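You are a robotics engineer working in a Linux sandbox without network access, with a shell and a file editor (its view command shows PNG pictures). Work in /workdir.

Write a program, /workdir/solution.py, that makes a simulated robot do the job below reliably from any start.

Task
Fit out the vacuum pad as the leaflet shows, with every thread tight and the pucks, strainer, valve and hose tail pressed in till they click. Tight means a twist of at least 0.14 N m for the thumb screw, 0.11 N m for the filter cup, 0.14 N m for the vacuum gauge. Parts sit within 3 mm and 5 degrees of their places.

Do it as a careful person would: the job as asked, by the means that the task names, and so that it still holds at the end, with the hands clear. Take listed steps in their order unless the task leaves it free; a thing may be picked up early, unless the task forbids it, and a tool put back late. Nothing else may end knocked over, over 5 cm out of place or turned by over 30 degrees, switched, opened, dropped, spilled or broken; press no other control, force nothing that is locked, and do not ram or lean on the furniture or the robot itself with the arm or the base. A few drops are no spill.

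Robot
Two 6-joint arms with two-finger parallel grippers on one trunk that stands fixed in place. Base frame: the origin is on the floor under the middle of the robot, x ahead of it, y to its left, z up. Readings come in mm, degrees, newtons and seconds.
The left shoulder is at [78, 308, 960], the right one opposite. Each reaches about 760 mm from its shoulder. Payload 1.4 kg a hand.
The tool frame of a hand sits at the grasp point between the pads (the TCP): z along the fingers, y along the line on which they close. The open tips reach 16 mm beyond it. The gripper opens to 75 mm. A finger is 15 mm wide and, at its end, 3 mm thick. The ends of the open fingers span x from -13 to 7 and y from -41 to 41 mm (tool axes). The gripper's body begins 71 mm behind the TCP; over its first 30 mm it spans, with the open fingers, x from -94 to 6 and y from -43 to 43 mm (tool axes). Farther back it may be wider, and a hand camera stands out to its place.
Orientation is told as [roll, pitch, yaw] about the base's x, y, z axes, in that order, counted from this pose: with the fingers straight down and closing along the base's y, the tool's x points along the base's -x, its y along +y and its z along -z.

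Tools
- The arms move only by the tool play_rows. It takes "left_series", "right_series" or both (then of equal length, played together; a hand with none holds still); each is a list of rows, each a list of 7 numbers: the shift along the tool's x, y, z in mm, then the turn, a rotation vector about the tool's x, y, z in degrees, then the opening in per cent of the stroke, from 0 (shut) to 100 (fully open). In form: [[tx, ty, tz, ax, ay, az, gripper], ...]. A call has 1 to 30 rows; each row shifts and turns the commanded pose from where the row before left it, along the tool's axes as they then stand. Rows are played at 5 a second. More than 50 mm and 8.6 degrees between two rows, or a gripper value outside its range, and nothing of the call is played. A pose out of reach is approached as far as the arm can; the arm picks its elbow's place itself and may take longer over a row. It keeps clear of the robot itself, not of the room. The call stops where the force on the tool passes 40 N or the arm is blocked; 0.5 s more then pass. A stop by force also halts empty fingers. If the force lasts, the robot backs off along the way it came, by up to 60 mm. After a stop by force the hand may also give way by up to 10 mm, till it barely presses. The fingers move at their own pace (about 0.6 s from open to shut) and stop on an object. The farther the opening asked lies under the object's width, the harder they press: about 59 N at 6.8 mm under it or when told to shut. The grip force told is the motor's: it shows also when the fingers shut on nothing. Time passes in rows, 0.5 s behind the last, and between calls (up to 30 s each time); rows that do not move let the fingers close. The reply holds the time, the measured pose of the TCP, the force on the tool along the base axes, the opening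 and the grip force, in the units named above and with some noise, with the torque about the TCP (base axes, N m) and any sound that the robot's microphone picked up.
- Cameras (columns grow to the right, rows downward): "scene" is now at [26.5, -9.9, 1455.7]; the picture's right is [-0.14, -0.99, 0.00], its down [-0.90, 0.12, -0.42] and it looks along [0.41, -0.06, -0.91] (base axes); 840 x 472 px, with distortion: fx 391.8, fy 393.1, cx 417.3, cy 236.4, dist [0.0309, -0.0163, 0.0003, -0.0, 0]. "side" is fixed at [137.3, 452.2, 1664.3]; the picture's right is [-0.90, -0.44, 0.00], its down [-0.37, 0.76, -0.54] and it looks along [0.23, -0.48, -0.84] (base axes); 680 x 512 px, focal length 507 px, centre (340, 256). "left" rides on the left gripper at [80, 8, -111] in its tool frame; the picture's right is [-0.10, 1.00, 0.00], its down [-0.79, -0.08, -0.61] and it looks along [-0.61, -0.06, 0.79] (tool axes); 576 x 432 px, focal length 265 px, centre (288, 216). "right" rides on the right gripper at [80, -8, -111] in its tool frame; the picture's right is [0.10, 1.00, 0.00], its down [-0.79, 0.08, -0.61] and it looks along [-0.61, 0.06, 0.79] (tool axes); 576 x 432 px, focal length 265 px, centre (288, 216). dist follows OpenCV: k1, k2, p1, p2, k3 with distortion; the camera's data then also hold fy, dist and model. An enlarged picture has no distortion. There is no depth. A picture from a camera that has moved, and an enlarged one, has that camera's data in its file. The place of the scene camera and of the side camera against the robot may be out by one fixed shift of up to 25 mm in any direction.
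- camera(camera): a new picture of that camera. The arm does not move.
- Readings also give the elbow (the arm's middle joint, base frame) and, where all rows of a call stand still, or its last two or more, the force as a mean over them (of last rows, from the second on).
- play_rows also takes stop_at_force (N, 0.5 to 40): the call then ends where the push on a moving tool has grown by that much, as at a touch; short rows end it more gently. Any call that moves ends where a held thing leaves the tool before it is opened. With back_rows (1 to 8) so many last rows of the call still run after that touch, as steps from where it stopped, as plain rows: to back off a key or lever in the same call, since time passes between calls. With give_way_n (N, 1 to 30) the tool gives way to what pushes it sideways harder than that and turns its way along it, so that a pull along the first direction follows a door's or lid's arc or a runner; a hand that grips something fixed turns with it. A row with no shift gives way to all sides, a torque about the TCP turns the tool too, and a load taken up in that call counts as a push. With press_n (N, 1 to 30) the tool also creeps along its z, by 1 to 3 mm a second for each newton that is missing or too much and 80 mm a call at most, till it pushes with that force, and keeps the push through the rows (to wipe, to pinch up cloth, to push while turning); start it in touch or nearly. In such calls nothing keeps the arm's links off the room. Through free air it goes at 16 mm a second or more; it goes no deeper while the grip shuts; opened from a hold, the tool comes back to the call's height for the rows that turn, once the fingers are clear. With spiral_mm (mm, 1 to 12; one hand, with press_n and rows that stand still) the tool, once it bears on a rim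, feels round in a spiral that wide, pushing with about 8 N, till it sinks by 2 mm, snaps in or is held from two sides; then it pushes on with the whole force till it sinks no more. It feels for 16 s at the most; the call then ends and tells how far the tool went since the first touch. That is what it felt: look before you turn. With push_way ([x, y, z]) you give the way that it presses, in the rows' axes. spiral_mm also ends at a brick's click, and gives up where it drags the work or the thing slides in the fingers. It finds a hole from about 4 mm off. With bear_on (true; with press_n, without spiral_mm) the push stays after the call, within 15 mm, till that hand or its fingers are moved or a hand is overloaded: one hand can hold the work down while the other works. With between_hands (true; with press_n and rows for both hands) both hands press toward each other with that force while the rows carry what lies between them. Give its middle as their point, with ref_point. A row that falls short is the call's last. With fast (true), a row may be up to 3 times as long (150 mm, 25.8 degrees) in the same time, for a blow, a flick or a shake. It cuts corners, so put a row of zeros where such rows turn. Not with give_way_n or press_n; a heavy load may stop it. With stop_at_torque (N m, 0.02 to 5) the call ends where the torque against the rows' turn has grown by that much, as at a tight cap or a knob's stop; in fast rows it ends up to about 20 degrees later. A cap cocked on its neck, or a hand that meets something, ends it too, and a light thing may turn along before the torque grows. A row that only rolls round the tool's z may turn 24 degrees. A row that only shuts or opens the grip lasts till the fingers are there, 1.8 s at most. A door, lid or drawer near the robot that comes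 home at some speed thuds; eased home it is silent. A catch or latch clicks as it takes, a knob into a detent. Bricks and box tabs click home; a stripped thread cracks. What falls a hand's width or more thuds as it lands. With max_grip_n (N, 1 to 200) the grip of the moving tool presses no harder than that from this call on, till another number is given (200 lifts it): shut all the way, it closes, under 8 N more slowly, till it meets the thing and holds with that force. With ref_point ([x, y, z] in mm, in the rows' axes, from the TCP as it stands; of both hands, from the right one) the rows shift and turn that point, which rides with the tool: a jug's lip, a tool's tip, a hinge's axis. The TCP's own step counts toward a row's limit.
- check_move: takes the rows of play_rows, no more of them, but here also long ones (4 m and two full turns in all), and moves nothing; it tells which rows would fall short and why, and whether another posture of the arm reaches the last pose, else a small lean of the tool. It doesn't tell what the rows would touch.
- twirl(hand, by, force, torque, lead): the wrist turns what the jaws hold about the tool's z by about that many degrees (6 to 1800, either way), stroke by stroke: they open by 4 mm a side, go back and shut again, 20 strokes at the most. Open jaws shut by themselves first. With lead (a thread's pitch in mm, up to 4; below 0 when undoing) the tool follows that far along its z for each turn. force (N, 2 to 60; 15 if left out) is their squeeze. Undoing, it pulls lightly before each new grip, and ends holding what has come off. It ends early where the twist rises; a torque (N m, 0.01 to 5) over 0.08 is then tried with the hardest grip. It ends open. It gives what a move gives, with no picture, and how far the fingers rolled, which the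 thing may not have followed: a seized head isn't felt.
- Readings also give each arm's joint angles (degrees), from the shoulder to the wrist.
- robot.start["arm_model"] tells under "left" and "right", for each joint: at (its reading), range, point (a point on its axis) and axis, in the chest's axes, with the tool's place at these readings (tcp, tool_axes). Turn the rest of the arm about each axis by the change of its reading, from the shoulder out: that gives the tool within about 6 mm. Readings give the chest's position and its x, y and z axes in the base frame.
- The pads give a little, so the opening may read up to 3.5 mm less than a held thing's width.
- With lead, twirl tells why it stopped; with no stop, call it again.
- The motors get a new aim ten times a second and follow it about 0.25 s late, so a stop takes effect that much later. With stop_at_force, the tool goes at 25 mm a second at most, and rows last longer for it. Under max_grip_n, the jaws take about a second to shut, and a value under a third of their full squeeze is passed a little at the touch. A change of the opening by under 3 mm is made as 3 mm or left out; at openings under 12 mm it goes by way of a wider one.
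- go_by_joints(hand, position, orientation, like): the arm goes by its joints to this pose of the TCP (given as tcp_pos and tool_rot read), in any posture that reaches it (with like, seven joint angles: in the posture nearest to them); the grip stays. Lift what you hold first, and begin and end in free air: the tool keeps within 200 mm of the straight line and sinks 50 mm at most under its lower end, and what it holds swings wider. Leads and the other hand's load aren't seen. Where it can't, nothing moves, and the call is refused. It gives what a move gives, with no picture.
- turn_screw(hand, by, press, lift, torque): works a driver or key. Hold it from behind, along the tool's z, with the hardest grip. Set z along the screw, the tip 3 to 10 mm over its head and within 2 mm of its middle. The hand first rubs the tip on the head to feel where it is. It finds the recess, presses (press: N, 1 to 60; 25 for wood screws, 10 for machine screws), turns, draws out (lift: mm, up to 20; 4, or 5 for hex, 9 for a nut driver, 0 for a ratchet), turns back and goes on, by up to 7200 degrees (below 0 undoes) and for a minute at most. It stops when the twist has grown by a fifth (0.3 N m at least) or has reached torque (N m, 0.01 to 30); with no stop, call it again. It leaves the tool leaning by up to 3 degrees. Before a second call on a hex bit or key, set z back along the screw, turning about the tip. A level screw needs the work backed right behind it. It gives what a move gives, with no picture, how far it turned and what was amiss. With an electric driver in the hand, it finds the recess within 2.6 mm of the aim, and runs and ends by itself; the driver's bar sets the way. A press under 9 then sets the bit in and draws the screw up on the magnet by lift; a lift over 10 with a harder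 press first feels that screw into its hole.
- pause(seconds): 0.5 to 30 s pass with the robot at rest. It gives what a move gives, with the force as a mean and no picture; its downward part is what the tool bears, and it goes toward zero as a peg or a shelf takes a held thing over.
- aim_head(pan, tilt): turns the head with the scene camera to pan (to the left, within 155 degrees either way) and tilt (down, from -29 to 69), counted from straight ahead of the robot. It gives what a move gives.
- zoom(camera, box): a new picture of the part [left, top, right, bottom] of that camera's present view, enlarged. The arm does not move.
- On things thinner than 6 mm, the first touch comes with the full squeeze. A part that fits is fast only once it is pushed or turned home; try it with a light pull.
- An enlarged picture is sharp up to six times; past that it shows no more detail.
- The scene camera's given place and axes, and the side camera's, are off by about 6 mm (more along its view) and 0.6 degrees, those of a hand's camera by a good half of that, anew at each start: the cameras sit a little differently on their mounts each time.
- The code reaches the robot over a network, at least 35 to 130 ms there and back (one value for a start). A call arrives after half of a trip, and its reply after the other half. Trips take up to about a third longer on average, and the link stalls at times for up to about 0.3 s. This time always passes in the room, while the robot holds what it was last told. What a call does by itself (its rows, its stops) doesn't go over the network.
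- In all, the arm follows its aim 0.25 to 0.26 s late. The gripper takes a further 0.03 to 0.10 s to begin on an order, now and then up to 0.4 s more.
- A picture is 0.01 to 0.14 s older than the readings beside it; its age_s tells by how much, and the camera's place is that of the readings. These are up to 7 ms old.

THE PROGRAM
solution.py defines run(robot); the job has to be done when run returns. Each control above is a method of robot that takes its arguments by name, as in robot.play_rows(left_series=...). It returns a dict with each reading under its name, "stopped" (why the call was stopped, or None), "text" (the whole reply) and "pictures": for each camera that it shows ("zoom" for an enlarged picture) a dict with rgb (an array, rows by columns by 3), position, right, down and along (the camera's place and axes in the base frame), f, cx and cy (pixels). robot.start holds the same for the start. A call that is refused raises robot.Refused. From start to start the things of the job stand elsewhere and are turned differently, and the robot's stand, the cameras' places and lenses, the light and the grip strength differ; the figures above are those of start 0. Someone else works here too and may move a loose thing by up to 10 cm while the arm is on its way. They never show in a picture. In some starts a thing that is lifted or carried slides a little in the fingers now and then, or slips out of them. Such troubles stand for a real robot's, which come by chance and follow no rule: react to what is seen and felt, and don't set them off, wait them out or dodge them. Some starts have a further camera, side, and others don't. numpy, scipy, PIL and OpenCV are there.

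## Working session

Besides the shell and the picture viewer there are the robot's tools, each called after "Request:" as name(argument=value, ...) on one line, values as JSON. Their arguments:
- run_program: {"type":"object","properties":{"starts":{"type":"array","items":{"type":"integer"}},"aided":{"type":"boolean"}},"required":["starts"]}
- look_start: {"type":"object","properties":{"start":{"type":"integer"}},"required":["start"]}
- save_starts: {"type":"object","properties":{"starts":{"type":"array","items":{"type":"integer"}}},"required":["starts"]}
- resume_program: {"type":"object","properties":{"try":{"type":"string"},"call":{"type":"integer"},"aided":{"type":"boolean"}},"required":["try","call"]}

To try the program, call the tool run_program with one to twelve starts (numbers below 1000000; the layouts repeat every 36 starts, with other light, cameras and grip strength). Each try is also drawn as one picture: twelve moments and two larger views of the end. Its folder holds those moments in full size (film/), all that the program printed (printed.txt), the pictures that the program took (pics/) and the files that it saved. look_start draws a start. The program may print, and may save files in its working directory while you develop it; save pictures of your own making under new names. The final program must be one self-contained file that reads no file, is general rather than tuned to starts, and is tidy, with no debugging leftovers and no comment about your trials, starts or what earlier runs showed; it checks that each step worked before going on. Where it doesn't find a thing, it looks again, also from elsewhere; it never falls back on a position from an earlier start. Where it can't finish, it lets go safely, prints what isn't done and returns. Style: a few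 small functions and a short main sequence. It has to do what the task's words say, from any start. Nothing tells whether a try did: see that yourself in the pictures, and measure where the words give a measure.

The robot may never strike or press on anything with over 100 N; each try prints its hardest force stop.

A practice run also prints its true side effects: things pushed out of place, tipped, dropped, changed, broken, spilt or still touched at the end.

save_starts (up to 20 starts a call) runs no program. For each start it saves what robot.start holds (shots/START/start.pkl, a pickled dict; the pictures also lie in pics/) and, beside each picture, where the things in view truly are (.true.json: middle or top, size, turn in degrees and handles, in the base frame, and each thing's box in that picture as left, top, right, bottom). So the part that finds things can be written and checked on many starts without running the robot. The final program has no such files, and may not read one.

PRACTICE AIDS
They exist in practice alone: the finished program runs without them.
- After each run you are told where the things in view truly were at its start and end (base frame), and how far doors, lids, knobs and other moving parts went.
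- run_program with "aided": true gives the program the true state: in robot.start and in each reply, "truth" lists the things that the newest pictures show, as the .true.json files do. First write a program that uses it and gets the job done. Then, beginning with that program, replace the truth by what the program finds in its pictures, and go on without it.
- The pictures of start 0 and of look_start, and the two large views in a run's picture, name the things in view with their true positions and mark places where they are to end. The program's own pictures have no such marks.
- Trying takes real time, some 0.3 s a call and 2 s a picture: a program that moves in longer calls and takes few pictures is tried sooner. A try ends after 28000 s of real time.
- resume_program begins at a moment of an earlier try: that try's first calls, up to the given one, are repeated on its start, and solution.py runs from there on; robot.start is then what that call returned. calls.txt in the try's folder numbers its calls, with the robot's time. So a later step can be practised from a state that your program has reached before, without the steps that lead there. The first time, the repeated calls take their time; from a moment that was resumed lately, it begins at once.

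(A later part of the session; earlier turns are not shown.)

Request:
run_program(starts=[1,3,5,6])

```text
start 1: the program ran to its end; ended at 286 s after 201 calls; force stops 0; side effects: none; picture: runs/046_start1/film.png
truly, at the start (base frame, mm): vacuum pad middle [530.0, 110.0, 758.0], turned -90.0 degrees; long seal strip middle [560.0, 480.0, 764.0], turned -90.0 degrees; long seal strip middle [560.0, 436.0, 764.0], turned -90.0 degrees; short seal strip middle [503.0, 408.0, 764.0], turned -94.0 degrees; short seal strip middle [428.0, 266.0, 746.0], turned 92.0 degrees; wooden fence middle [560.0, 300.0, 770.0], turned 0.0 degrees; manifold block middle [560.0, -211.0, 778.0], turned -90.0 degrees; filter cartridge middle [453.0, -142.0, 770.0], turned 97.0 degrees; thumb screw middle [420.0, -200.0, 767.0], turned -90.0 degrees; thumb screw middle [505.0, -321.0, 748.0], turned -82.0 degrees; bronze strainer middle [420.0, -145.0, 758.0], turned -90.0 degrees; support puck middle [397.0, 529.0, 748.0], turned -126.0 degrees; support puck middle [420.0, 465.0, 757.0], turned -179.0 degrees; support puck middle [353.0, 455.0, 748.0], turned 41.0 degrees; support puck middle [569.0, 533.0, 748.0], turned 101.0 degrees; filter cup middle [542.0, -112.0, 778.0], turned 75.0 degrees
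truly, at the end (base frame, mm): vacuum pad middle [407.0, 110.0, 758.0], turned -89.0 degrees; long seal strip middle [560.0, 480.0, 764.0], turned -90.0 degrees; long seal strip middle [560.0, 436.0, 764.0], turned -90.0 degrees; short seal strip middle [503.0, 408.0, 764.0], turned -94.0 degrees; short seal strip middle [428.0, 266.0, 746.0], turned 92.0 degrees; wooden fence middle [560.0, 300.0, 770.0], turned 0.0 degrees; manifold block middle [560.0, -211.0, 778.0], turned -90.0 degrees; filter cartridge middle [453.0, -142.0, 770.0], turned 97.0 degrees; thumb screw middle [420.0, -200.0, 767.0], turned -90.0 degrees; thumb screw middle [505.0, -321.0, 748.0], turned -82.0 degrees; bronze strainer middle [420.0, -145.0, 758.0], turned -90.0 degrees; support puck middle [397.0, 529.0, 748.0], turned -126.0 degrees; support puck middle [420.0, 465.0, 757.0], turned -179.0 degrees; support puck middle [353.0, 455.0, 748.0], turned 41.0 degrees; support puck middle [569.0, 533.0, 748.0], turned 101.0 degrees; filter cup middle [542.0, -112.0, 778.0], turned 75.0 degrees
prep None None 194; grab gauge ok 1 84; cpu 66

start 3: the program ran to its end; ended at 398 s after 260 calls; force stops 0; side effects: none; picture: runs/046_start3/film.png
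truly, at the start (base frame, mm): vacuum pad middle [530.0, -40.0, 758.0], turned -90.0 degrees; long seal strip middle [525.0, 346.0, 764.0], turned 77.0 degrees; long seal strip middle [560.0, 286.0, 764.0], turned -90.0 degrees; short seal strip middle [407.0, 143.0, 764.0], turned -114.0 degrees; short seal strip middle [560.0, 198.0, 764.0], turned -90.0 degrees; wooden fence middle [560.0, 150.0, 770.0], turned 0.0 degrees; manifold block middle [628.0, -371.0, 778.0], turned 178.0 degrees; filter cartridge middle [410.0, -192.0, 749.0], turned 0.0 degrees; thumb screw middle [420.0, -350.0, 767.0], turned -90.0 degrees; thumb screw middle [483.0, -472.0, 748.0], turned -58.0 degrees; bronze strainer middle [420.0, -295.0, 758.0], turned -90.0 degrees; support puck middle [348.0, 323.0, 748.0], turned -120.0 degrees; support puck middle [444.0, 398.0, 748.0], turned 166.0 degrees; support puck middle [420.0, 215.0, 757.0], turned -90.0 degrees; support puck middle [378.0, 260.0, 748.0], turned -24.0 degrees; filter cup middle [538.0, -213.0, 778.0], turned 31.0 degrees
truly, at the end (base frame, mm): vacuum pad middle [408.0, -38.0, 758.0], turned -89.0 degrees; long seal strip middle [525.0, 346.0, 764.0], turned 77.0 degrees; long seal strip middle [560.0, 286.0, 764.0], turned -90.0 degrees; short seal strip middle [407.0, 143.0, 764.0], turned -114.0 degrees; short seal strip middle [560.0, 198.0, 764.0], turned -90.0 degrees; wooden fence middle [560.0, 150.0, 770.0], turned 0.0 degrees; manifold block middle [396.0, -100.0, 780.0], turned -89.0 degrees; filter cartridge middle [426.0, 276.0, 770.0], turned -105.0 degrees; thumb screw middle [420.0, -350.0, 767.0], turned -90.0 degrees; thumb screw middle [483.0, -472.0, 748.0], turned -58.0 degrees; bronze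 strainer middle [420.0, -295.0, 758.0], turned -90.0 degrees; support puck middle [348.0, 323.0, 748.0], turned -120.0 degrees; support puck middle [444.0, 398.0, 748.0], turned 166.0 degrees; support puck middle [420.0, 215.0, 757.0], turned -90.0 degrees; support puck middle [378.0, 260.0, 748.0], turned -24.0 degrees; filter cup middle [538.0, -213.0, 778.0], turned 31.0 degrees
prep None None 281; 0 manif ok 1 108; cpu 101

start 5: the program ran to its end; ended at 323 s after 252 calls; force stops 0; side effects: none; picture: runs/046_start5/film.png
truly, at the start (base frame, mm): vacuum pad middle [430.0, 10.0, 758.0], turned -90.0 degrees; long seal strip middle [460.0, 380.0, 764.0], turned -90.0 degrees; long seal strip middle [460.0, 336.0, 764.0], turned -90.0 degrees; short seal strip middle [460.0, 292.0, 764.0], turned -90.0 degrees; short seal strip middle [460.0, 248.0, 764.0], turned -90.0 degrees; wooden fence middle [460.0, 200.0, 770.0], turned 0.0 degrees; manifold block middle [532.0, -321.0, 778.0], turned -169.0 degrees; filter cartridge middle [447.0, -249.0, 770.0], turned 173.0 degrees; thumb screw middle [320.0, -300.0, 767.0], turned -90.0 degrees; thumb screw middle [294.0, -446.0, 748.0], turned -73.0 degrees; bronze strainer middle [320.0, -245.0, 758.0], turned -90.0 degrees; support puck middle [300.0, 462.0, 748.0], turned -35.0 degrees; support puck middle [366.0, 456.0, 748.0], turned -148.0 degrees; support puck middle [270.0, 206.0, 748.0], turned 148.0 degrees; support puck middle [320.0, 215.0, 757.0], turned -90.0 degrees; filter cup middle [466.0, -163.0, 778.0], turned -81.0 degrees
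truly, at the end (base frame, mm): vacuum pad middle [367.0, 8.0, 758.0], turned -89.0 degrees; long seal strip middle [460.0, 380.0, 764.0], turned -90.0 degrees; long seal strip middle [460.0, 336.0, 764.0], turned -90.0 degrees; short seal strip middle [460.0, 292.0, 764.0], turned -90.0 degrees; short seal strip middle [460.0, 248.0, 764.0], turned -90.0 degrees; wooden fence middle [460.0, 200.0, 770.0], turned 0.0 degrees; manifold block middle [532.0, -321.0, 778.0], turned -169.0 degrees; filter cartridge middle [447.0, -249.0, 770.0], turned 173.0 degrees; thumb screw middle [320.0, -300.0, 767.0], turned -90.0 degrees; thumb screw middle [294.0, -446.0, 748.0], turned -73.0 degrees; bronze strainer middle [320.0, -245.0, 758.0], turned -90.0 degrees; support puck middle [300.0, 462.0, 748.0], turned -35.0 degrees; support puck middle [366.0, 456.0, 748.0], turned -148.0 degrees; support puck middle [270.0, 206.0, 748.0], turned 148.0 degrees; support puck middle [320.0, 215.0, 757.0], turned -90.0 degrees; filter cup middle [466.0, -163.0, 778.0], turned -81.0 degrees
prep None None 280; grab hose tail ok 0 35; cpu 94

start 6: the program ran to its end; ended at 4648 s after 3303 calls; force stops 0; side effects: none; picture: runs/046_start6/film.png
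truly, at the start (base frame, mm): vacuum pad middle [521.0, -84.0, 758.0], turned -89.0 degrees; long seal strip middle [574.0, 140.0, 764.0], turned 84.0 degrees; long seal strip middle [560.0, 236.0, 764.0], turned -90.0 degrees; short seal strip middle [560.0, 192.0, 764.0], turned -90.0 degrees; short seal strip middle [383.0, 326.0, 746.0], turned -60.0 degrees; wooden fence middle [560.0, 100.0, 770.0], turned 0.0 degrees; manifold block middle [592.0, -422.0, 778.0], turned 98.0 degrees; filter cartridge middle [500.0, -237.0, 749.0], turned 2.0 degrees; thumb screw middle [415.0, -395.0, 767.0], turned -89.0 degrees; thumb screw middle [428.0, -526.0, 748.0], turned 67.0 degrees; bronze strainer middle [414.0, -340.0, 758.0], turned -89.0 degrees; support puck middle [482.0, 354.0, 748.0], turned -149.0 degrees; support puck middle [420.0, 215.0, 757.0], turned -90.0 degrees; support puck middle [420.0, 165.0, 757.0], turned -90.0 degrees; support puck middle [377.0, 185.0, 748.0], turned 21.0 degrees; filter cup middle [566.0, -283.0, 778.0], turned -89.0 degrees
truly, at the end (base frame, mm): vacuum pad middle [405.0, -79.0, 759.0], turned -88.0 degrees; long seal strip middle [574.0, 139.0, 764.0], turned 84.0 degrees; long seal strip middle [469.0, 250.0, 764.0], turned -90.0 degrees; short seal strip middle [409.0, 368.0, 746.0], turned -120.0 degrees; short seal strip middle [383.0, 326.0, 746.0], turned -60.0 degrees; wooden fence middle [560.0, 99.0, 770.0], turned 0.0 degrees; manifold block middle [592.0, -422.0, 778.0], turned 98.0 degrees; filter cartridge middle [466.0, -387.0, 770.0], turned -123.0 degrees; thumb screw middle [415.0, -396.0, 767.0], turned -89.0 degrees; thumb screw middle [428.0, -526.0, 748.0], turned 67.0 degrees; bronze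 strainer middle [414.0, -341.0, 758.0], turned -89.0 degrees; support puck middle [482.0, 354.0, 748.0], turned -149.0 degrees; support puck middle [420.0, 214.0, 757.0], turned -90.0 degrees; support puck middle [420.0, 164.0, 757.0], turned -90.0 degrees; support puck middle [377.0, 185.0, 748.0], turned 21.0 degrees; filter cup middle [565.0, -283.0, 778.0], turned -89.0 degrees
prep None None 328; grab cartridge ok 0 41; 8 long  FAIL the long strip does not go into the groove 5 1072; 9 long  FAIL the long strip does not go into the groove 5 1178; 10 short FAIL the short strip does not go into the groove 5 1087; 11 short FAIL the short strip does not go into the groove 5 923; cpu 390
```

```bash
cd /workdir; ls runs | tail -8; ls runs/046_start6; wc -l src/*.py; grep -E "=====|TROUBLE|stands|TRUE|lay|peck|stroke|shove|awkward" runs/046_start6/log.txt | cut -c1-220 | head -120
```

```text
045_start20
045_start21
045_start22
045_start23
046_start1
046_start3
046_start5
046_start6
calls.txt
film
film.png
log.txt
pics
printed.txt
sh
solution.py
   126 src/a_geometry.py
   256 src/b_shapes.py
   224 src/c_vision.py
   176 src/d_survey.py
   243 src/e_arm.py
   218 src/f_plan.py
   261 src/g_bench.py
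   529 src/h_skills.py
    99 src/i_main.py
  2132 total
===== clear
awkward None None [49.1]
TROUBLE there is no way to take the hose tail 131.9
awkward None 47.34 [48.1]
shove hose tail right 47.34 [-19.3  -5.2   0. ] tilt 34.68
TROUBLE the hose tail had to be shoved 165.4
awkward None 22.22 [44.6]
shove hose tail right 22.22 [-60.   0.   0.] tilt 23.72
TROUBLE the hose tail had to be shoved 251.0
===== draw
===== grab cartridge 328.0
===== 8 long strip 369.0
  lay (0, np.float64(14.5), 4) [ 4.1 18.5  5.   0.9  0.8 -0.1] [-1.5, -0.1, 5.5]
  lay (-4, -3, 1.5, 16, 3) [ -1.1   0.9   6.6 -15.7  -2.6  -0.2] [-0.8, 1.3, 3.6]
  lay (0.5, -3, 1.5, 16, 3) [  0.7  -0.2   7.7 -15.9  -2.7  -0.4] [3.2, -0.9, 2.3]
  lay (0.5, -3, 1.5, 16) [  1.5   0.7   6.4 -15.6  -0.2   0.1] [-0.5, 1.7, 4.2]
  lay (0.5, 0.5, 0.5, 16) [ -0.4   2.9   5.8 -16.    0.   -0. ] [0.8, -0.5, 6.0]
  lay (0.5, 0.5, 0) [ 0.2  2.2  4.1 -0.2  0.1  0.3] [-2.3, 0.5, 4.2]
  lay (-1, 0, 0) [-1.2  2.3  4.2  0.3 -0.   0.3] [-3.8, 3.1, 5.0]
  lay (0, -1, 0) [ 0.6 -0.2  4.   0.1  0.2  0.1] [0.0, 2.1, 7.0]
  lay (1, 0, 0) [1.  0.6 4.  0.2 0.2 0. ] [2.4, -0.4, 6.7]
  lay (0, 1, 0) [-1.   3.4  3.9  0.4  0.1  0.3] [0.8, -2.2, 6.8]
  lay (0, 0, 0) [0.2 0.9 3.7 0.2 0.1 0.1] [-0.6, 0.8, 7.4]
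  lay (0, np.float64(14.5), 4) [-4.2 18.1  5.   0.8  0.6  0.1] [-2.0, 0.3, 4.6]
  lay (-4, -3, 1.5, 16, 3) [ -4.9   1.1   6.8 -15.6   3.3   0.4] [-0.3, 0.7, 4.1]
  lay (0.5, -3, 1.5, 16, 3) [  2.6   0.2   7.8 -15.6   2.6   0.5] [-2.5, -0.8, 1.5]
  lay (0.5, -3, 1.5, 16) [  1.3  -0.6   4.6 -16.   -0.    0.4] [1.4, -0.8, 3.5]
  lay (0.5, 0.5, 0.5, 16) [  2.    1.    3.6 -16.9   0.3   0.3] [1.7, -2.0, 5.2]
  lay (0.5, 0.5, 0) [ 0.2 -0.1  4.4 -1.1  0.4  0.5] [-0.2, -0.5, 4.7]
  lay (-1, 0, 0) [-1.  -1.3  4.1 -1.   0.4  0.3] [0.3, 1.4, 6.0]
  lay (0, -1, 0) [-0.3 -2.3  4.4 -0.5  0.2  0.1] [-0.6, 3.5, 4.5]
  lay (1, 0, 0) [ 1.5  0.4  4.4 -0.3  0.1  0.3] [-1.3, 1.2, 7.0]
  lay (0, 1, 0) [ 0.9  0.3  4.6 -0.4  0.1  0.3] [3.4, -2.5, 7.9]
  lay (0, 0, 0) [-0.4 -1.   4.3 -0.5  0.1  0.1] [-1.1, 0.1, 5.6]
  lay (0, np.float64(14.5), 4) [ 3.2 16.9  5.5  0.8  0.8  0.2] [-0.5, 0.1, 4.9]
  lay (-4, -3, 1.5, 16, 3) [ -1.    0.8   7.  -15.7  -2.5  -0.2] [-1.1, 0.5, 4.2]
  lay (0.5, -3, 1.5, 16, 3) [  2.    0.1   7.8 -16.   -2.5  -0.2] [2.2, 0.1, -0.3]
  lay (0.5, -3, 1.5, 16) [  1.6   1.    6.2 -15.6  -0.   -0.1] [-0.7, 0.7, 3.2]
  lay (0.5, 0.5, 0.5, 16) [  0.2   2.9   5.9 -15.7  -0.1   0.2] [0.4, -0.2, 5.8]
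  lay (0.5, 0.5, 0) [ 0.8  3.2  4.1 -0.1  0.2  0.4] [-1.4, 0.4, 4.2]
  lay (-1, 0, 0) [-0.1  3.1  4.   0.3 -0.   0.6] [-4.2, 2.2, 5.5]
  lay (0, -1, 0) [1.  1.6 4.3 0.1 0.2 0.4] [-1.9, 4.5, 5.8]
  lay (1, 0, 0) [1.5 1.7 3.8 0.2 0.3 0.3] [2.2, -0.3, 7.6]
  lay (0, 1, 0) [-0.5  4.6  3.8  0.5  0.1  0.6] [-0.6, 0.7, 6.0]
  lay (0, 0, 0) [1.  2.5 3.6 0.3 0.2 0.4] [-1.1, 1.2, 7.1]
  lay (0, np.float64(14.5), 4) [-2.9 16.9  4.9  0.6  0.3  0.1] [-0.8, 0.7, 5.0]
  lay (-4, -3, 1.5, 16, 3) [ -4.1  -0.6   7.2 -15.8   3.1   0.4] [-0.4, 0.4, 1.4]
  lay (0.5, -3, 1.5, 16, 3) [  2.7  -0.2   6.5 -15.7   2.4   0.6] [-4.5, 0.3, 1.5]
  lay (0.5, -3, 1.5, 16) [  1.7  -1.    4.4 -16.    0.    0.1] [1.4, 0.7, 1.7]
  lay (0.5, 0.5, 0.5, 16) [  1.9   0.6   3.8 -16.4  -0.    0.2] [2.1, -3.0, 3.2]
  lay (0.5, 0.5, 0) [ 0.4 -0.2  4.  -0.7  0.3  0.3] [-1.5, 0.3, 4.9]
  lay (-1, 0, 0) [-0.7 -2.1  4.3 -0.9  0.3  0.2] [1.9, -0.3, 7.1]
  lay (0, -1, 0) [ 0.1 -2.   4.5 -0.9  0.2  0.3] [-1.4, 2.8, 5.1]
  lay (1, 0, 0) [ 1.9 -0.1  4.2 -0.6  0.1  0.5] [-3.3, 2.2, 5.5]
  lay (0, 1, 0) [ 1.4  0.2  4.3 -0.4  0.2  0.3] [1.2, -1.5, 8.4]
  lay (0, 0, 0) [ 0.4 -1.5  4.  -0.5  0.2  0.1] [-0.2, 0.3, 7.5]
TROUBLE the long strip does not go into the groove 528.8
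  lay (0, np.float64(14.5), 4) [ 1.9 15.   4.3  0.3  0.1  0.1] [-2.0, 0.4, 5.4]
  lay (-4, -3, 1.5, 16, 3) [ -3.1  -0.6   7.9 -15.9  -2.8  -0.3] [2.2, 0.9, 4.1]
  lay (0.5, -3, 1.5, 16, 3) [  2.4  -1.    7.9 -16.1  -2.5  -0.2] [2.0, -0.8, 0.5]
  lay (0.5, -3, 1.5, 16) [  2.7  -1.2   4.3 -16.    0.1  -0.4] [-1.5, 0.7, 2.8]
  lay (0.5, 0.5, 0.5, 16) [  0.9   0.7   3.7 -15.8  -0.1  -0.2] [-0.3, -1.5, 3.1]
  lay (0.5, 0.5, 0) [ 1.1  1.4  5.   0.1  0.1 -0.4] [-2.5, 0.9, 4.4]
  lay (-1, 0, 0) [-0.6  0.1  5.1  0.2  0.1  0.1] [-2.9, 1.8, 6.5]
  lay (0, -1, 0) [ 1.7 -3.2  5.4 -0.1  0.2  0.1] [0.6, 0.0, 7.0]
  lay (1, 0, 0) [ 1.9 -2.4  5.2 -0.   0.2  0.1] [2.0, -1.7, 6.9]
  lay (0, 1, 0) [-0.2  0.4  4.8 -0.1  0.  -0.3] [0.0, -2.1, 6.5]
  lay (0, 0, 0) [ 0.4 -0.6  4.6 -0.2  0.  -0.1] [-2.2, 0.6, 8.1]
  lay (0, np.float64(14.5), 4) [-2.5 16.6  4.2  0.5  0.3 -0.1] [-1.7, 0.6, 4.4]
  lay (-4, -3, 1.5, 16, 3) [ -3.2  -0.2   8.  -15.8   2.8   0.3] [-1.4, 0.0, 3.0]
  lay (0.5, -3, 1.5, 16, 3) [  0.9   0.3   7.9 -15.7   2.9   0.6] [-4.0, 0.3, 1.7]
  lay (0.5, -3, 1.5, 16) [ -0.2  -0.7   7.6 -16.2   0.6   0.1] [0.0, -1.3, 4.6]
  lay (0.5, 0.5, 0.5, 16) [  0.3   1.9   6.8 -16.2   0.5   0.1] [-0.1, -1.2, 5.6]
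  lay (0.5, 0.5, 0) [-0.3  0.6  4.7 -0.1  0.4  0.1] [-0.1, -0.5, 5.6]
  lay (-1, 0, 0) [-1.9 -2.   5.1 -0.4  0.3 -0.1] [2.4, -0.6, 6.6]
  lay (0, -1, 0) [-1.3 -2.6  4.8 -0.4  0.2 -0. ] [-2.0, 2.3, 6.4]
  lay (1, 0, 0) [ 0.8  0.   4.6 -0.2  0.1  0.3] [-1.2, 0.1, 6.5]
  lay (0, 1, 0) [-0.   0.3  4.7 -0.1  0.3  0.1] [1.4, -2.3, 7.4]
  lay (0, 0, 0) [-0.7 -1.   4.5 -0.2  0.2 -0. ] [2.3, -0.1, 9.1]
  lay (0, np.float64(14.5), 4) [ 2.  16.7  4.3  0.6  0.2  0.1] [-2.6, 2.0, 4.9]
  lay (-4, -3, 1.5, 16, 3) [ -2.7   0.6   7.7 -15.4  -2.8  -0.4] [0.8, 0.2, 5.1]
  lay (0.5, -3, 1.5, 16, 3) [ -0.1  -0.2   8.6 -15.9  -3.   -0.3] [2.7, -0.4, 1.5]
  lay (0.5, -3, 1.5, 16) [ -0.3   0.3   7.1 -15.6  -0.3  -0.1] [-1.3, 1.4, 5.3]
  lay (0.5, 0.5, 0.5, 16) [ -2.    2.5   6.8 -16.4  -0.2   0.2] [1.4, -0.5, 7.7]
  lay (0.5, 0.5, 0) [-1.3  2.   5.  -0.2 -0.3 -0. ] [-1.9, 1.1, 4.3]
  lay (-1, 0, 0) [-2.8  1.4  5.   0.  -0.1  0.1] [-2.1, 2.9, 5.2]
  lay (0, -1, 0) [-1.1 -0.9  5.2 -0.2  0.   0. ] [1.8, 1.3, 7.7]
  lay (1, 0, 0) [-0.6 -0.1  5.  -0.2 -0.1 -0. ] [2.2, -0.6, 7.1]
  lay (0, 1, 0) [-2.4  2.8  4.5  0.  -0.2  0.2] [-1.0, -0.7, 7.0]
  lay (0, 0, 0) [-1.5  0.1  4.6 -0.2 -0.4 -0. ] [-1.5, 2.4, 8.0]
  lay (0, np.float64(14.5), 4) [-1.2 14.7  4.5  0.3  0.2  0.2] [0.5, -1.2, 5.6]
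  lay (-4, -3, 1.5, 16, 3) [ -3.4  -0.7   7.3 -15.9   3.    0.3] [-0.9, 0.1, 3.5]
  lay (0.5, -3, 1.5, 16, 3) [  2.5   1.1   7.  -15.3   2.7   0.6] [-1.5, -0.3, 2.0]
  lay (0.5, -3, 1.5, 16) [  1.8  -0.6   4.5 -16.    0.2   0.6] [0.7, -0.9, 2.9]
  lay (0.5, 0.5, 0.5, 16) [  2.1   1.1   4.2 -16.5  -0.1   0.7] [1.0, -2.9, 3.9]
  lay (0.5, 0.5, 0) [ 0.5  0.6  4.5 -0.5  0.2  0. ] [-1.6, 0.7, 4.7]
  lay (-1, 0, 0) [-0.4 -1.1  4.7 -0.6  0.2  0.1] [2.7, -1.2, 6.9]
  lay (0, -1, 0) [ 0.3 -1.6  4.6 -0.7  0.   0.2] [-0.7, 3.2, 6.3]
  lay (1, 0, 0) [ 2.   0.6  4.6 -0.4 -0.1  0.4] [-3.3, 1.1, 4.9]
  lay (0, 1, 0) [ 1.4  0.8  4.6 -0.3  0.1  0.2] [1.6, -1.6, 7.9]
  lay (0, 0, 0) [ 0.5 -1.   4.6 -0.4  0.1  0. ] [1.5, 1.1, 8.6]
TROUBLE the long strip does not go into the groove 713.9
  lay (0, np.float64(14.5), 4) [ 1.7 16.   3.8  0.5  0.2 -0.1] [-0.5, -0.9, 4.5]
  lay (-4, -3, 1.5, 16, 3) [ -2.1   0.2   7.9 -15.7  -2.6  -0.3] [0.0, 0.4, 3.6]
  lay (0.5, -3, 1.5, 16, 3) [  1.   -0.5   8.6 -16.   -2.5  -0.5] [2.9, 0.1, 1.6]
  lay (0.5, -3, 1.5, 16) [  2.    0.1   6.7 -15.7   0.1  -0.1] [-0.2, 1.5, 4.4]
  lay (0.5, 0.5, 0.5, 16) [  0.1   2.5   6.7 -16.2   0.1   0.1] [1.4, -1.3, 6.9]
  lay (0.5, 0.5, 0) [ 0.6  1.3  4.6 -0.1 -0.1  0.1] [-1.3, 0.0, 4.5]
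  lay (-1, 0, 0) [-1.1  1.4  4.5 -0.1 -0.1  0.3] [-3.2, 1.7, 5.2]
  lay (0, -1, 0) [ 1.  -1.6  4.7 -0.1  0.2  0.2] [-2.2, 3.7, 6.1]
  lay (1, 0, 0) [ 1.8 -0.8  4.6 -0.2  0.1  0.1] [1.5, -0.3, 7.3]
  lay (0, 1, 0) [-0.9  2.   4.3  0.  -0.1  0.3] [-1.0, -1.1, 7.2]
  lay (0, 0, 0) [ 0.5 -0.   4.3 -0.2 -0.   0. ] [-2.7, 2.0, 6.9]
  lay (0, np.float64(14.5), 4) [-2.5 16.5  3.7  0.7  0.3 -0.1] [-1.5, -0.2, 5.4]
  lay (-4, -3, 1.5, 16, 3) [ -3.7   0.2   7.6 -15.7   3.    0.5] [-0.6, 1.2, 4.5]
  lay (0.5, -3, 1.5, 16, 3) [  1.8   0.    6.7 -15.6   2.4   0.5] [-3.9, 1.2, 2.6]
  lay (0.5, -3, 1.5, 16) [  1.1  -1.4   4.7 -16.    0.4   0.5] [0.1, 0.4, 3.7]
  lay (0.5, 0.5, 0.5, 16) [  1.7   0.2   4.5 -16.3   0.2   0.5] [0.6, -2.2, 3.7]
  lay (0.5, 0.5, 0) [-0.4 -0.5  4.7 -1.1  0.4  0.3] [-0.4, 0.7, 5.1]
  lay (-1, 0, 0) [-1.6 -1.8  4.7 -1.   0.5  0.2] [-0.3, 2.1, 5.9]
```

```bash
cd /workdir; cat solution.py; cat dev/ex.py; cat src/i_main.py
```

```text
import sys; sys.path.insert(0,'/workdir/dev')
from ex import *
@safe
def run(robot):
    s=start_no(); b=begin(robot); prepare(b)
    if s==1: grab(b,'gauge')
    if s==3: jobs(b,[0])
    if s==6: grab(b,'cartridge'); jobs(b,[8,9,10,11])
    if s==5: grab(b,'hose tail')
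    persist(b,stand_back)
import sys,time,os,traceback,copy; sys.path.insert(0,'/workdir/dev')
import lib
from lib import *
from dbg import *
np.set_printoptions(precision=1,suppress=True,linewidth=200)
def start_no(): return int(os.getcwd().split('start')[-1].split('_')[0])
NS=[0]
def slim(v):
    v=copy.copy(v); v.rgb=v.rgb.astype(np.float16); return v
def true_note(kind):
    t=TRUTH[0]
    if not t: return
    t=t['things'] if isinstance(t,dict) else t
    pad=[x for x in t if x['name']=='vacuum pad']
    if not pad: return
    P=pose(pad[0]['centre'])@turn(Z,pad[0]['yaw']+90)@pose([-14,48,19])
    for x in t:
        p=carry(inv(P),np.array(x['centre']))
        if all(w in x['name'] for w in kind.split()) and abs(p[0]-14)<125 and abs(p[1]+48)<140: note('   TRUE',kind,p,x['yaw']-pad[0]['yaw'],x['tilt'])
def _shot(label,view,things,others=(),crop=None,thing=None,head=None):
    if label=='measure' and things[-1].kind!='puck': true_note(things[-1].kind)
    NS[0]+=1; os.makedirs('sh',exist_ok=True); name='sh/%03d_%s'%(NS[0],label.replace(' ','_')); note('   #%d'%NS[0],label)
    cv2.imwrite(name+'.jpg',overlay(view,things,others,crop=crop,up=1 if crop is None else 400)[...,::-1])
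    if label!='survey': pickle.dump(dict(view=slim(view),things=[(t.kind,t.T) for t in things],others=[(t.kind,t.T,[k for k in FINGERS if FINGERS[k] is t.shape]) for t in others],thing=thing and (thing.kind,thing.T)),open(name+'.pkl','wb'))
def load_shot(f):
    d=pickle.load(open(f,'rb')); v=d['view']; v.rgb=v.rgb.astype(np.float32)
    return v,[Thing(*t) for t in d['things']],[Thing(k,T,FINGERS[w[0]] if w else None) for k,T,w in d['others']],d['thing'] and Thing(*d['thing'])
def safe(f):
    def run(robot):
        LOG[0]=open('log.txt','w'); SHOT[0]=_shot; t0=time.process_time()
        try: f(Log(robot,False))
        except Exception as e:
            m=('ERR',repr(e),[(x.lineno,x.name) for x in traceback.extract_tb(e.__traceback__)[1:]]); print(*m); note(*m)
        print('cpu',round(time.process_time()-t0))
    return run
def dump(b,path):
    R=b.link.robot; b.link.robot=None; vs=b.view,b.overview; b.view,b.overview=map(slim,vs)
    pickle.dump(b,open(path,'wb')); b.link.robot=R; b.view,b.overview=vs
    if R: note('checkpoint',path,'call',R.n)
def undump(path,robot=None):
    b=pickle.load(open(path,'rb'))
    for v in b.view,b.overview: v.rgb=v.rgb.astype(np.float32)
    for t in b.things(): t.shape=SHAPES[t.kind]
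    b.__dict__.setdefault('doubted',[]); b.failures=b.misses=0; b.bounds=b.centre+[[40-TABLE_EDGE,-520,-99],[300,520,99]]
    for t in b.things(): t.__dict__.setdefault('threaded',False)
    b.link.robot=robot
    if robot and 'left_tcp_pos' in robot.start: b.link.reply=robot.start
    return b
def begin(robot):
    b=get_ready(robot); shot('survey',b.view,b.things(b.leaflet)); return b
def prepare(b):
    note('===== clear'); r=persist(b,clear_way); note('===== draw'); print('prep',r,persist(b,draw_near,tries=3),round(b.link.reply['time']),end='; ')
def jobs(b,which=None,tries=6,stop=False):
    if not hasattr(b,'seats'): b.seats=leaflet_steps()
    for k,seat in enumerate(b.seats):
        if which is not None and k not in which: continue
        t=b.link.reply['time']; note('=====',k,seat.kind,t); r=persist(b,fit_part,seat,tries=tries); print(k,seat.kind[:5],'FAIL %s'%r if r else 'ok',b.failures or '',round(b.link.reply['time']-t),end='; ')
        if r and (stop or k==0): return
def grab(b,kind,key=lambda t:t.middle()[0]):
    t=b.link.reply['time']; note('===== grab',kind,t)
    r=persist(b,lambda b: clear_away(b,[max((x for x in b.loose if x.kind==kind),key=key)]),tries=6); print('grab',kind,r or 'ok',b.failures,round(b.link.reply['time']-t),end='; ')
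# ---------------------------------------------------------------- the job

def leaflet_steps():
    """The seats in the leaflet's order; the long strips come again, as the short ones may have nudged them."""
    longs = [Seat("long strip", "pad", (0, 60 * way, 1.5), 0, lay_in, bed_home, yaw=90 - 90 * way) for way in (1, -1)]
    shorts = [Seat("short strip", "pad", (75 * way, 0, 1.5), 0, lay_in, bed_home, yaw=-90 * way) for way in (1, -1)]
    return [
        Seat("manifold", "pad", (0, -109, -17), 0, slide_in, rest_home),
        *(Seat("screw", "manifold", (x, -36, 6), 14, peck_in, screw_home) for x in (40, -40)),
        *(Seat("puck", "pad", (x, y, 0), 9, peck_in, click_home) for x, y in PUCK_HOLES),
        Seat("strainer", "pad", (0, 0, 0), 9, peck_in, click_home),
        *longs, *shorts, *longs,
        Seat("fence", "pad", (114, 0, -17), 12, peck_in, press_home, yaw=90),
        Seat("cartridge", "manifold", (-28, 0, 30), 11, peck_in, press_home),
        Seat("cup", "manifold", (-28, 0, 24), 30, peck_in, screw_home),
        Seat("gauge", "manifold", (22, 0, 26.2), 8.8, peck_in, screw_home),
        Seat("hose tail", "manifold", (-67, 0, 24), 11, peck_in, click_home),
        Seat("valve", "manifold", (66.5, 0, 24), 11, peck_in, click_home),
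    ]


def fit_part(bench, seat):
    """Bring a part onto its seat, unless it is there already, and make it fast."""
    clear_away(bench, [thing for thing in bench.loose if thing.kind != seat.kind and not free_run(bench, thing, -12)])
    for thing in list(bench.loose):
        off = gap(seat.pose(bench) @ symmetries(seat.kind), thing.T)
        if thing.kind == seat.kind and not (seat.thing or seat.redo) and (abs(off) < [3, 3, seat.ready, 6, 6, 9]).all(1).any():
            adopt(bench, seat, thing)
    if seat.thing is None:
        seat.redo = False
        hand = fetch(bench, seat)
        bench.link.clicked = False
        seat.put(bench, hand, seat)
        adopt(bench, seat, let_go(hand))
    else:
        hand = bench.nearest_hand(seat.thing.middle())
        bench.visit(hand, seat.thing.middle(), seat.thing.shape.radius)
    behold(bench, hand, seat)
    seat.fasten(bench, seat)
    seat.thing.T = seat.thing.T if seat.kind == "manifold" else seat.pose(bench)
    bench.link.clicked = False


def stand_back(bench):
    """Lay down what a hand still holds and get the hands clear."""
    for hand in bench.hands:
        if hand.held and abs(hand.reading("grip_width") - hand.width) < 4:
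            lift(hand)
            set_down(bench, hand, bench.route(hand.held.kind, None, keep_out=200))
        elif not hand.parked:
            hand.width = min(hand.reading("grip_width"), 60)
            let_go(hand)
    for hand in bench.hands:
        hand.park(bench.relief())


def persist(bench, action, *arguments, tries=10):
    """Do something, looking anew and trying again after trouble; returns the last trouble if it can't be done."""
    bench.misses = 0
    for bench.failures in range(tries):
        try:
            if bench.upset:
                stand_back(bench)
                bench.survey()
            bench.upset = False
            return action(bench, *arguments)
        except (Trouble, ValueError, IndexError) as trouble:
            bench.upset, last = not isinstance(trouble, Misfit), trouble
            note("TROUBLE", trouble, bench.link.reply["time"])  # DEBUG
            if not isinstance(trouble, Trouble): note(__import__("traceback").format_exc())  # DEBUG
    return last


def get_ready(robot):
    """Find the work, with the head turned further ways if need be, and tie both arms to it; None if that fails."""
    for pan, tilt in (0, 56), (0, 48), (20, 56), (-20, 56):
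        bench = Bench(robot)
        try:
            bench.open(pan, tilt)
            for hand, board in zip(bench.hands, bench.boards):
                bench.calibrate(hand, board)
            return bench
        except Trouble as trouble:
            print(f"Looking again: {trouble}")


def run(robot):
    bench, seats = get_ready(robot), leaflet_steps()
    if bench is None:
        return print("Not done: the work could not be made out, so nothing is fitted")
    persist(bench, clear_way)
    persist(bench, draw_near, tries=3)
    for number, seat in enumerate(seats):
        note("=====", number, seat.kind, bench.link.reply["time"])  # DEBUG
        trouble = persist(bench, fit_part, seat)
        if trouble:
            print(f"Not done, because {trouble}:", ", ".join(left.kind for left in dict.fromkeys(seats[number:])))
            break
    persist(bench, stand_back, tries=3)
```

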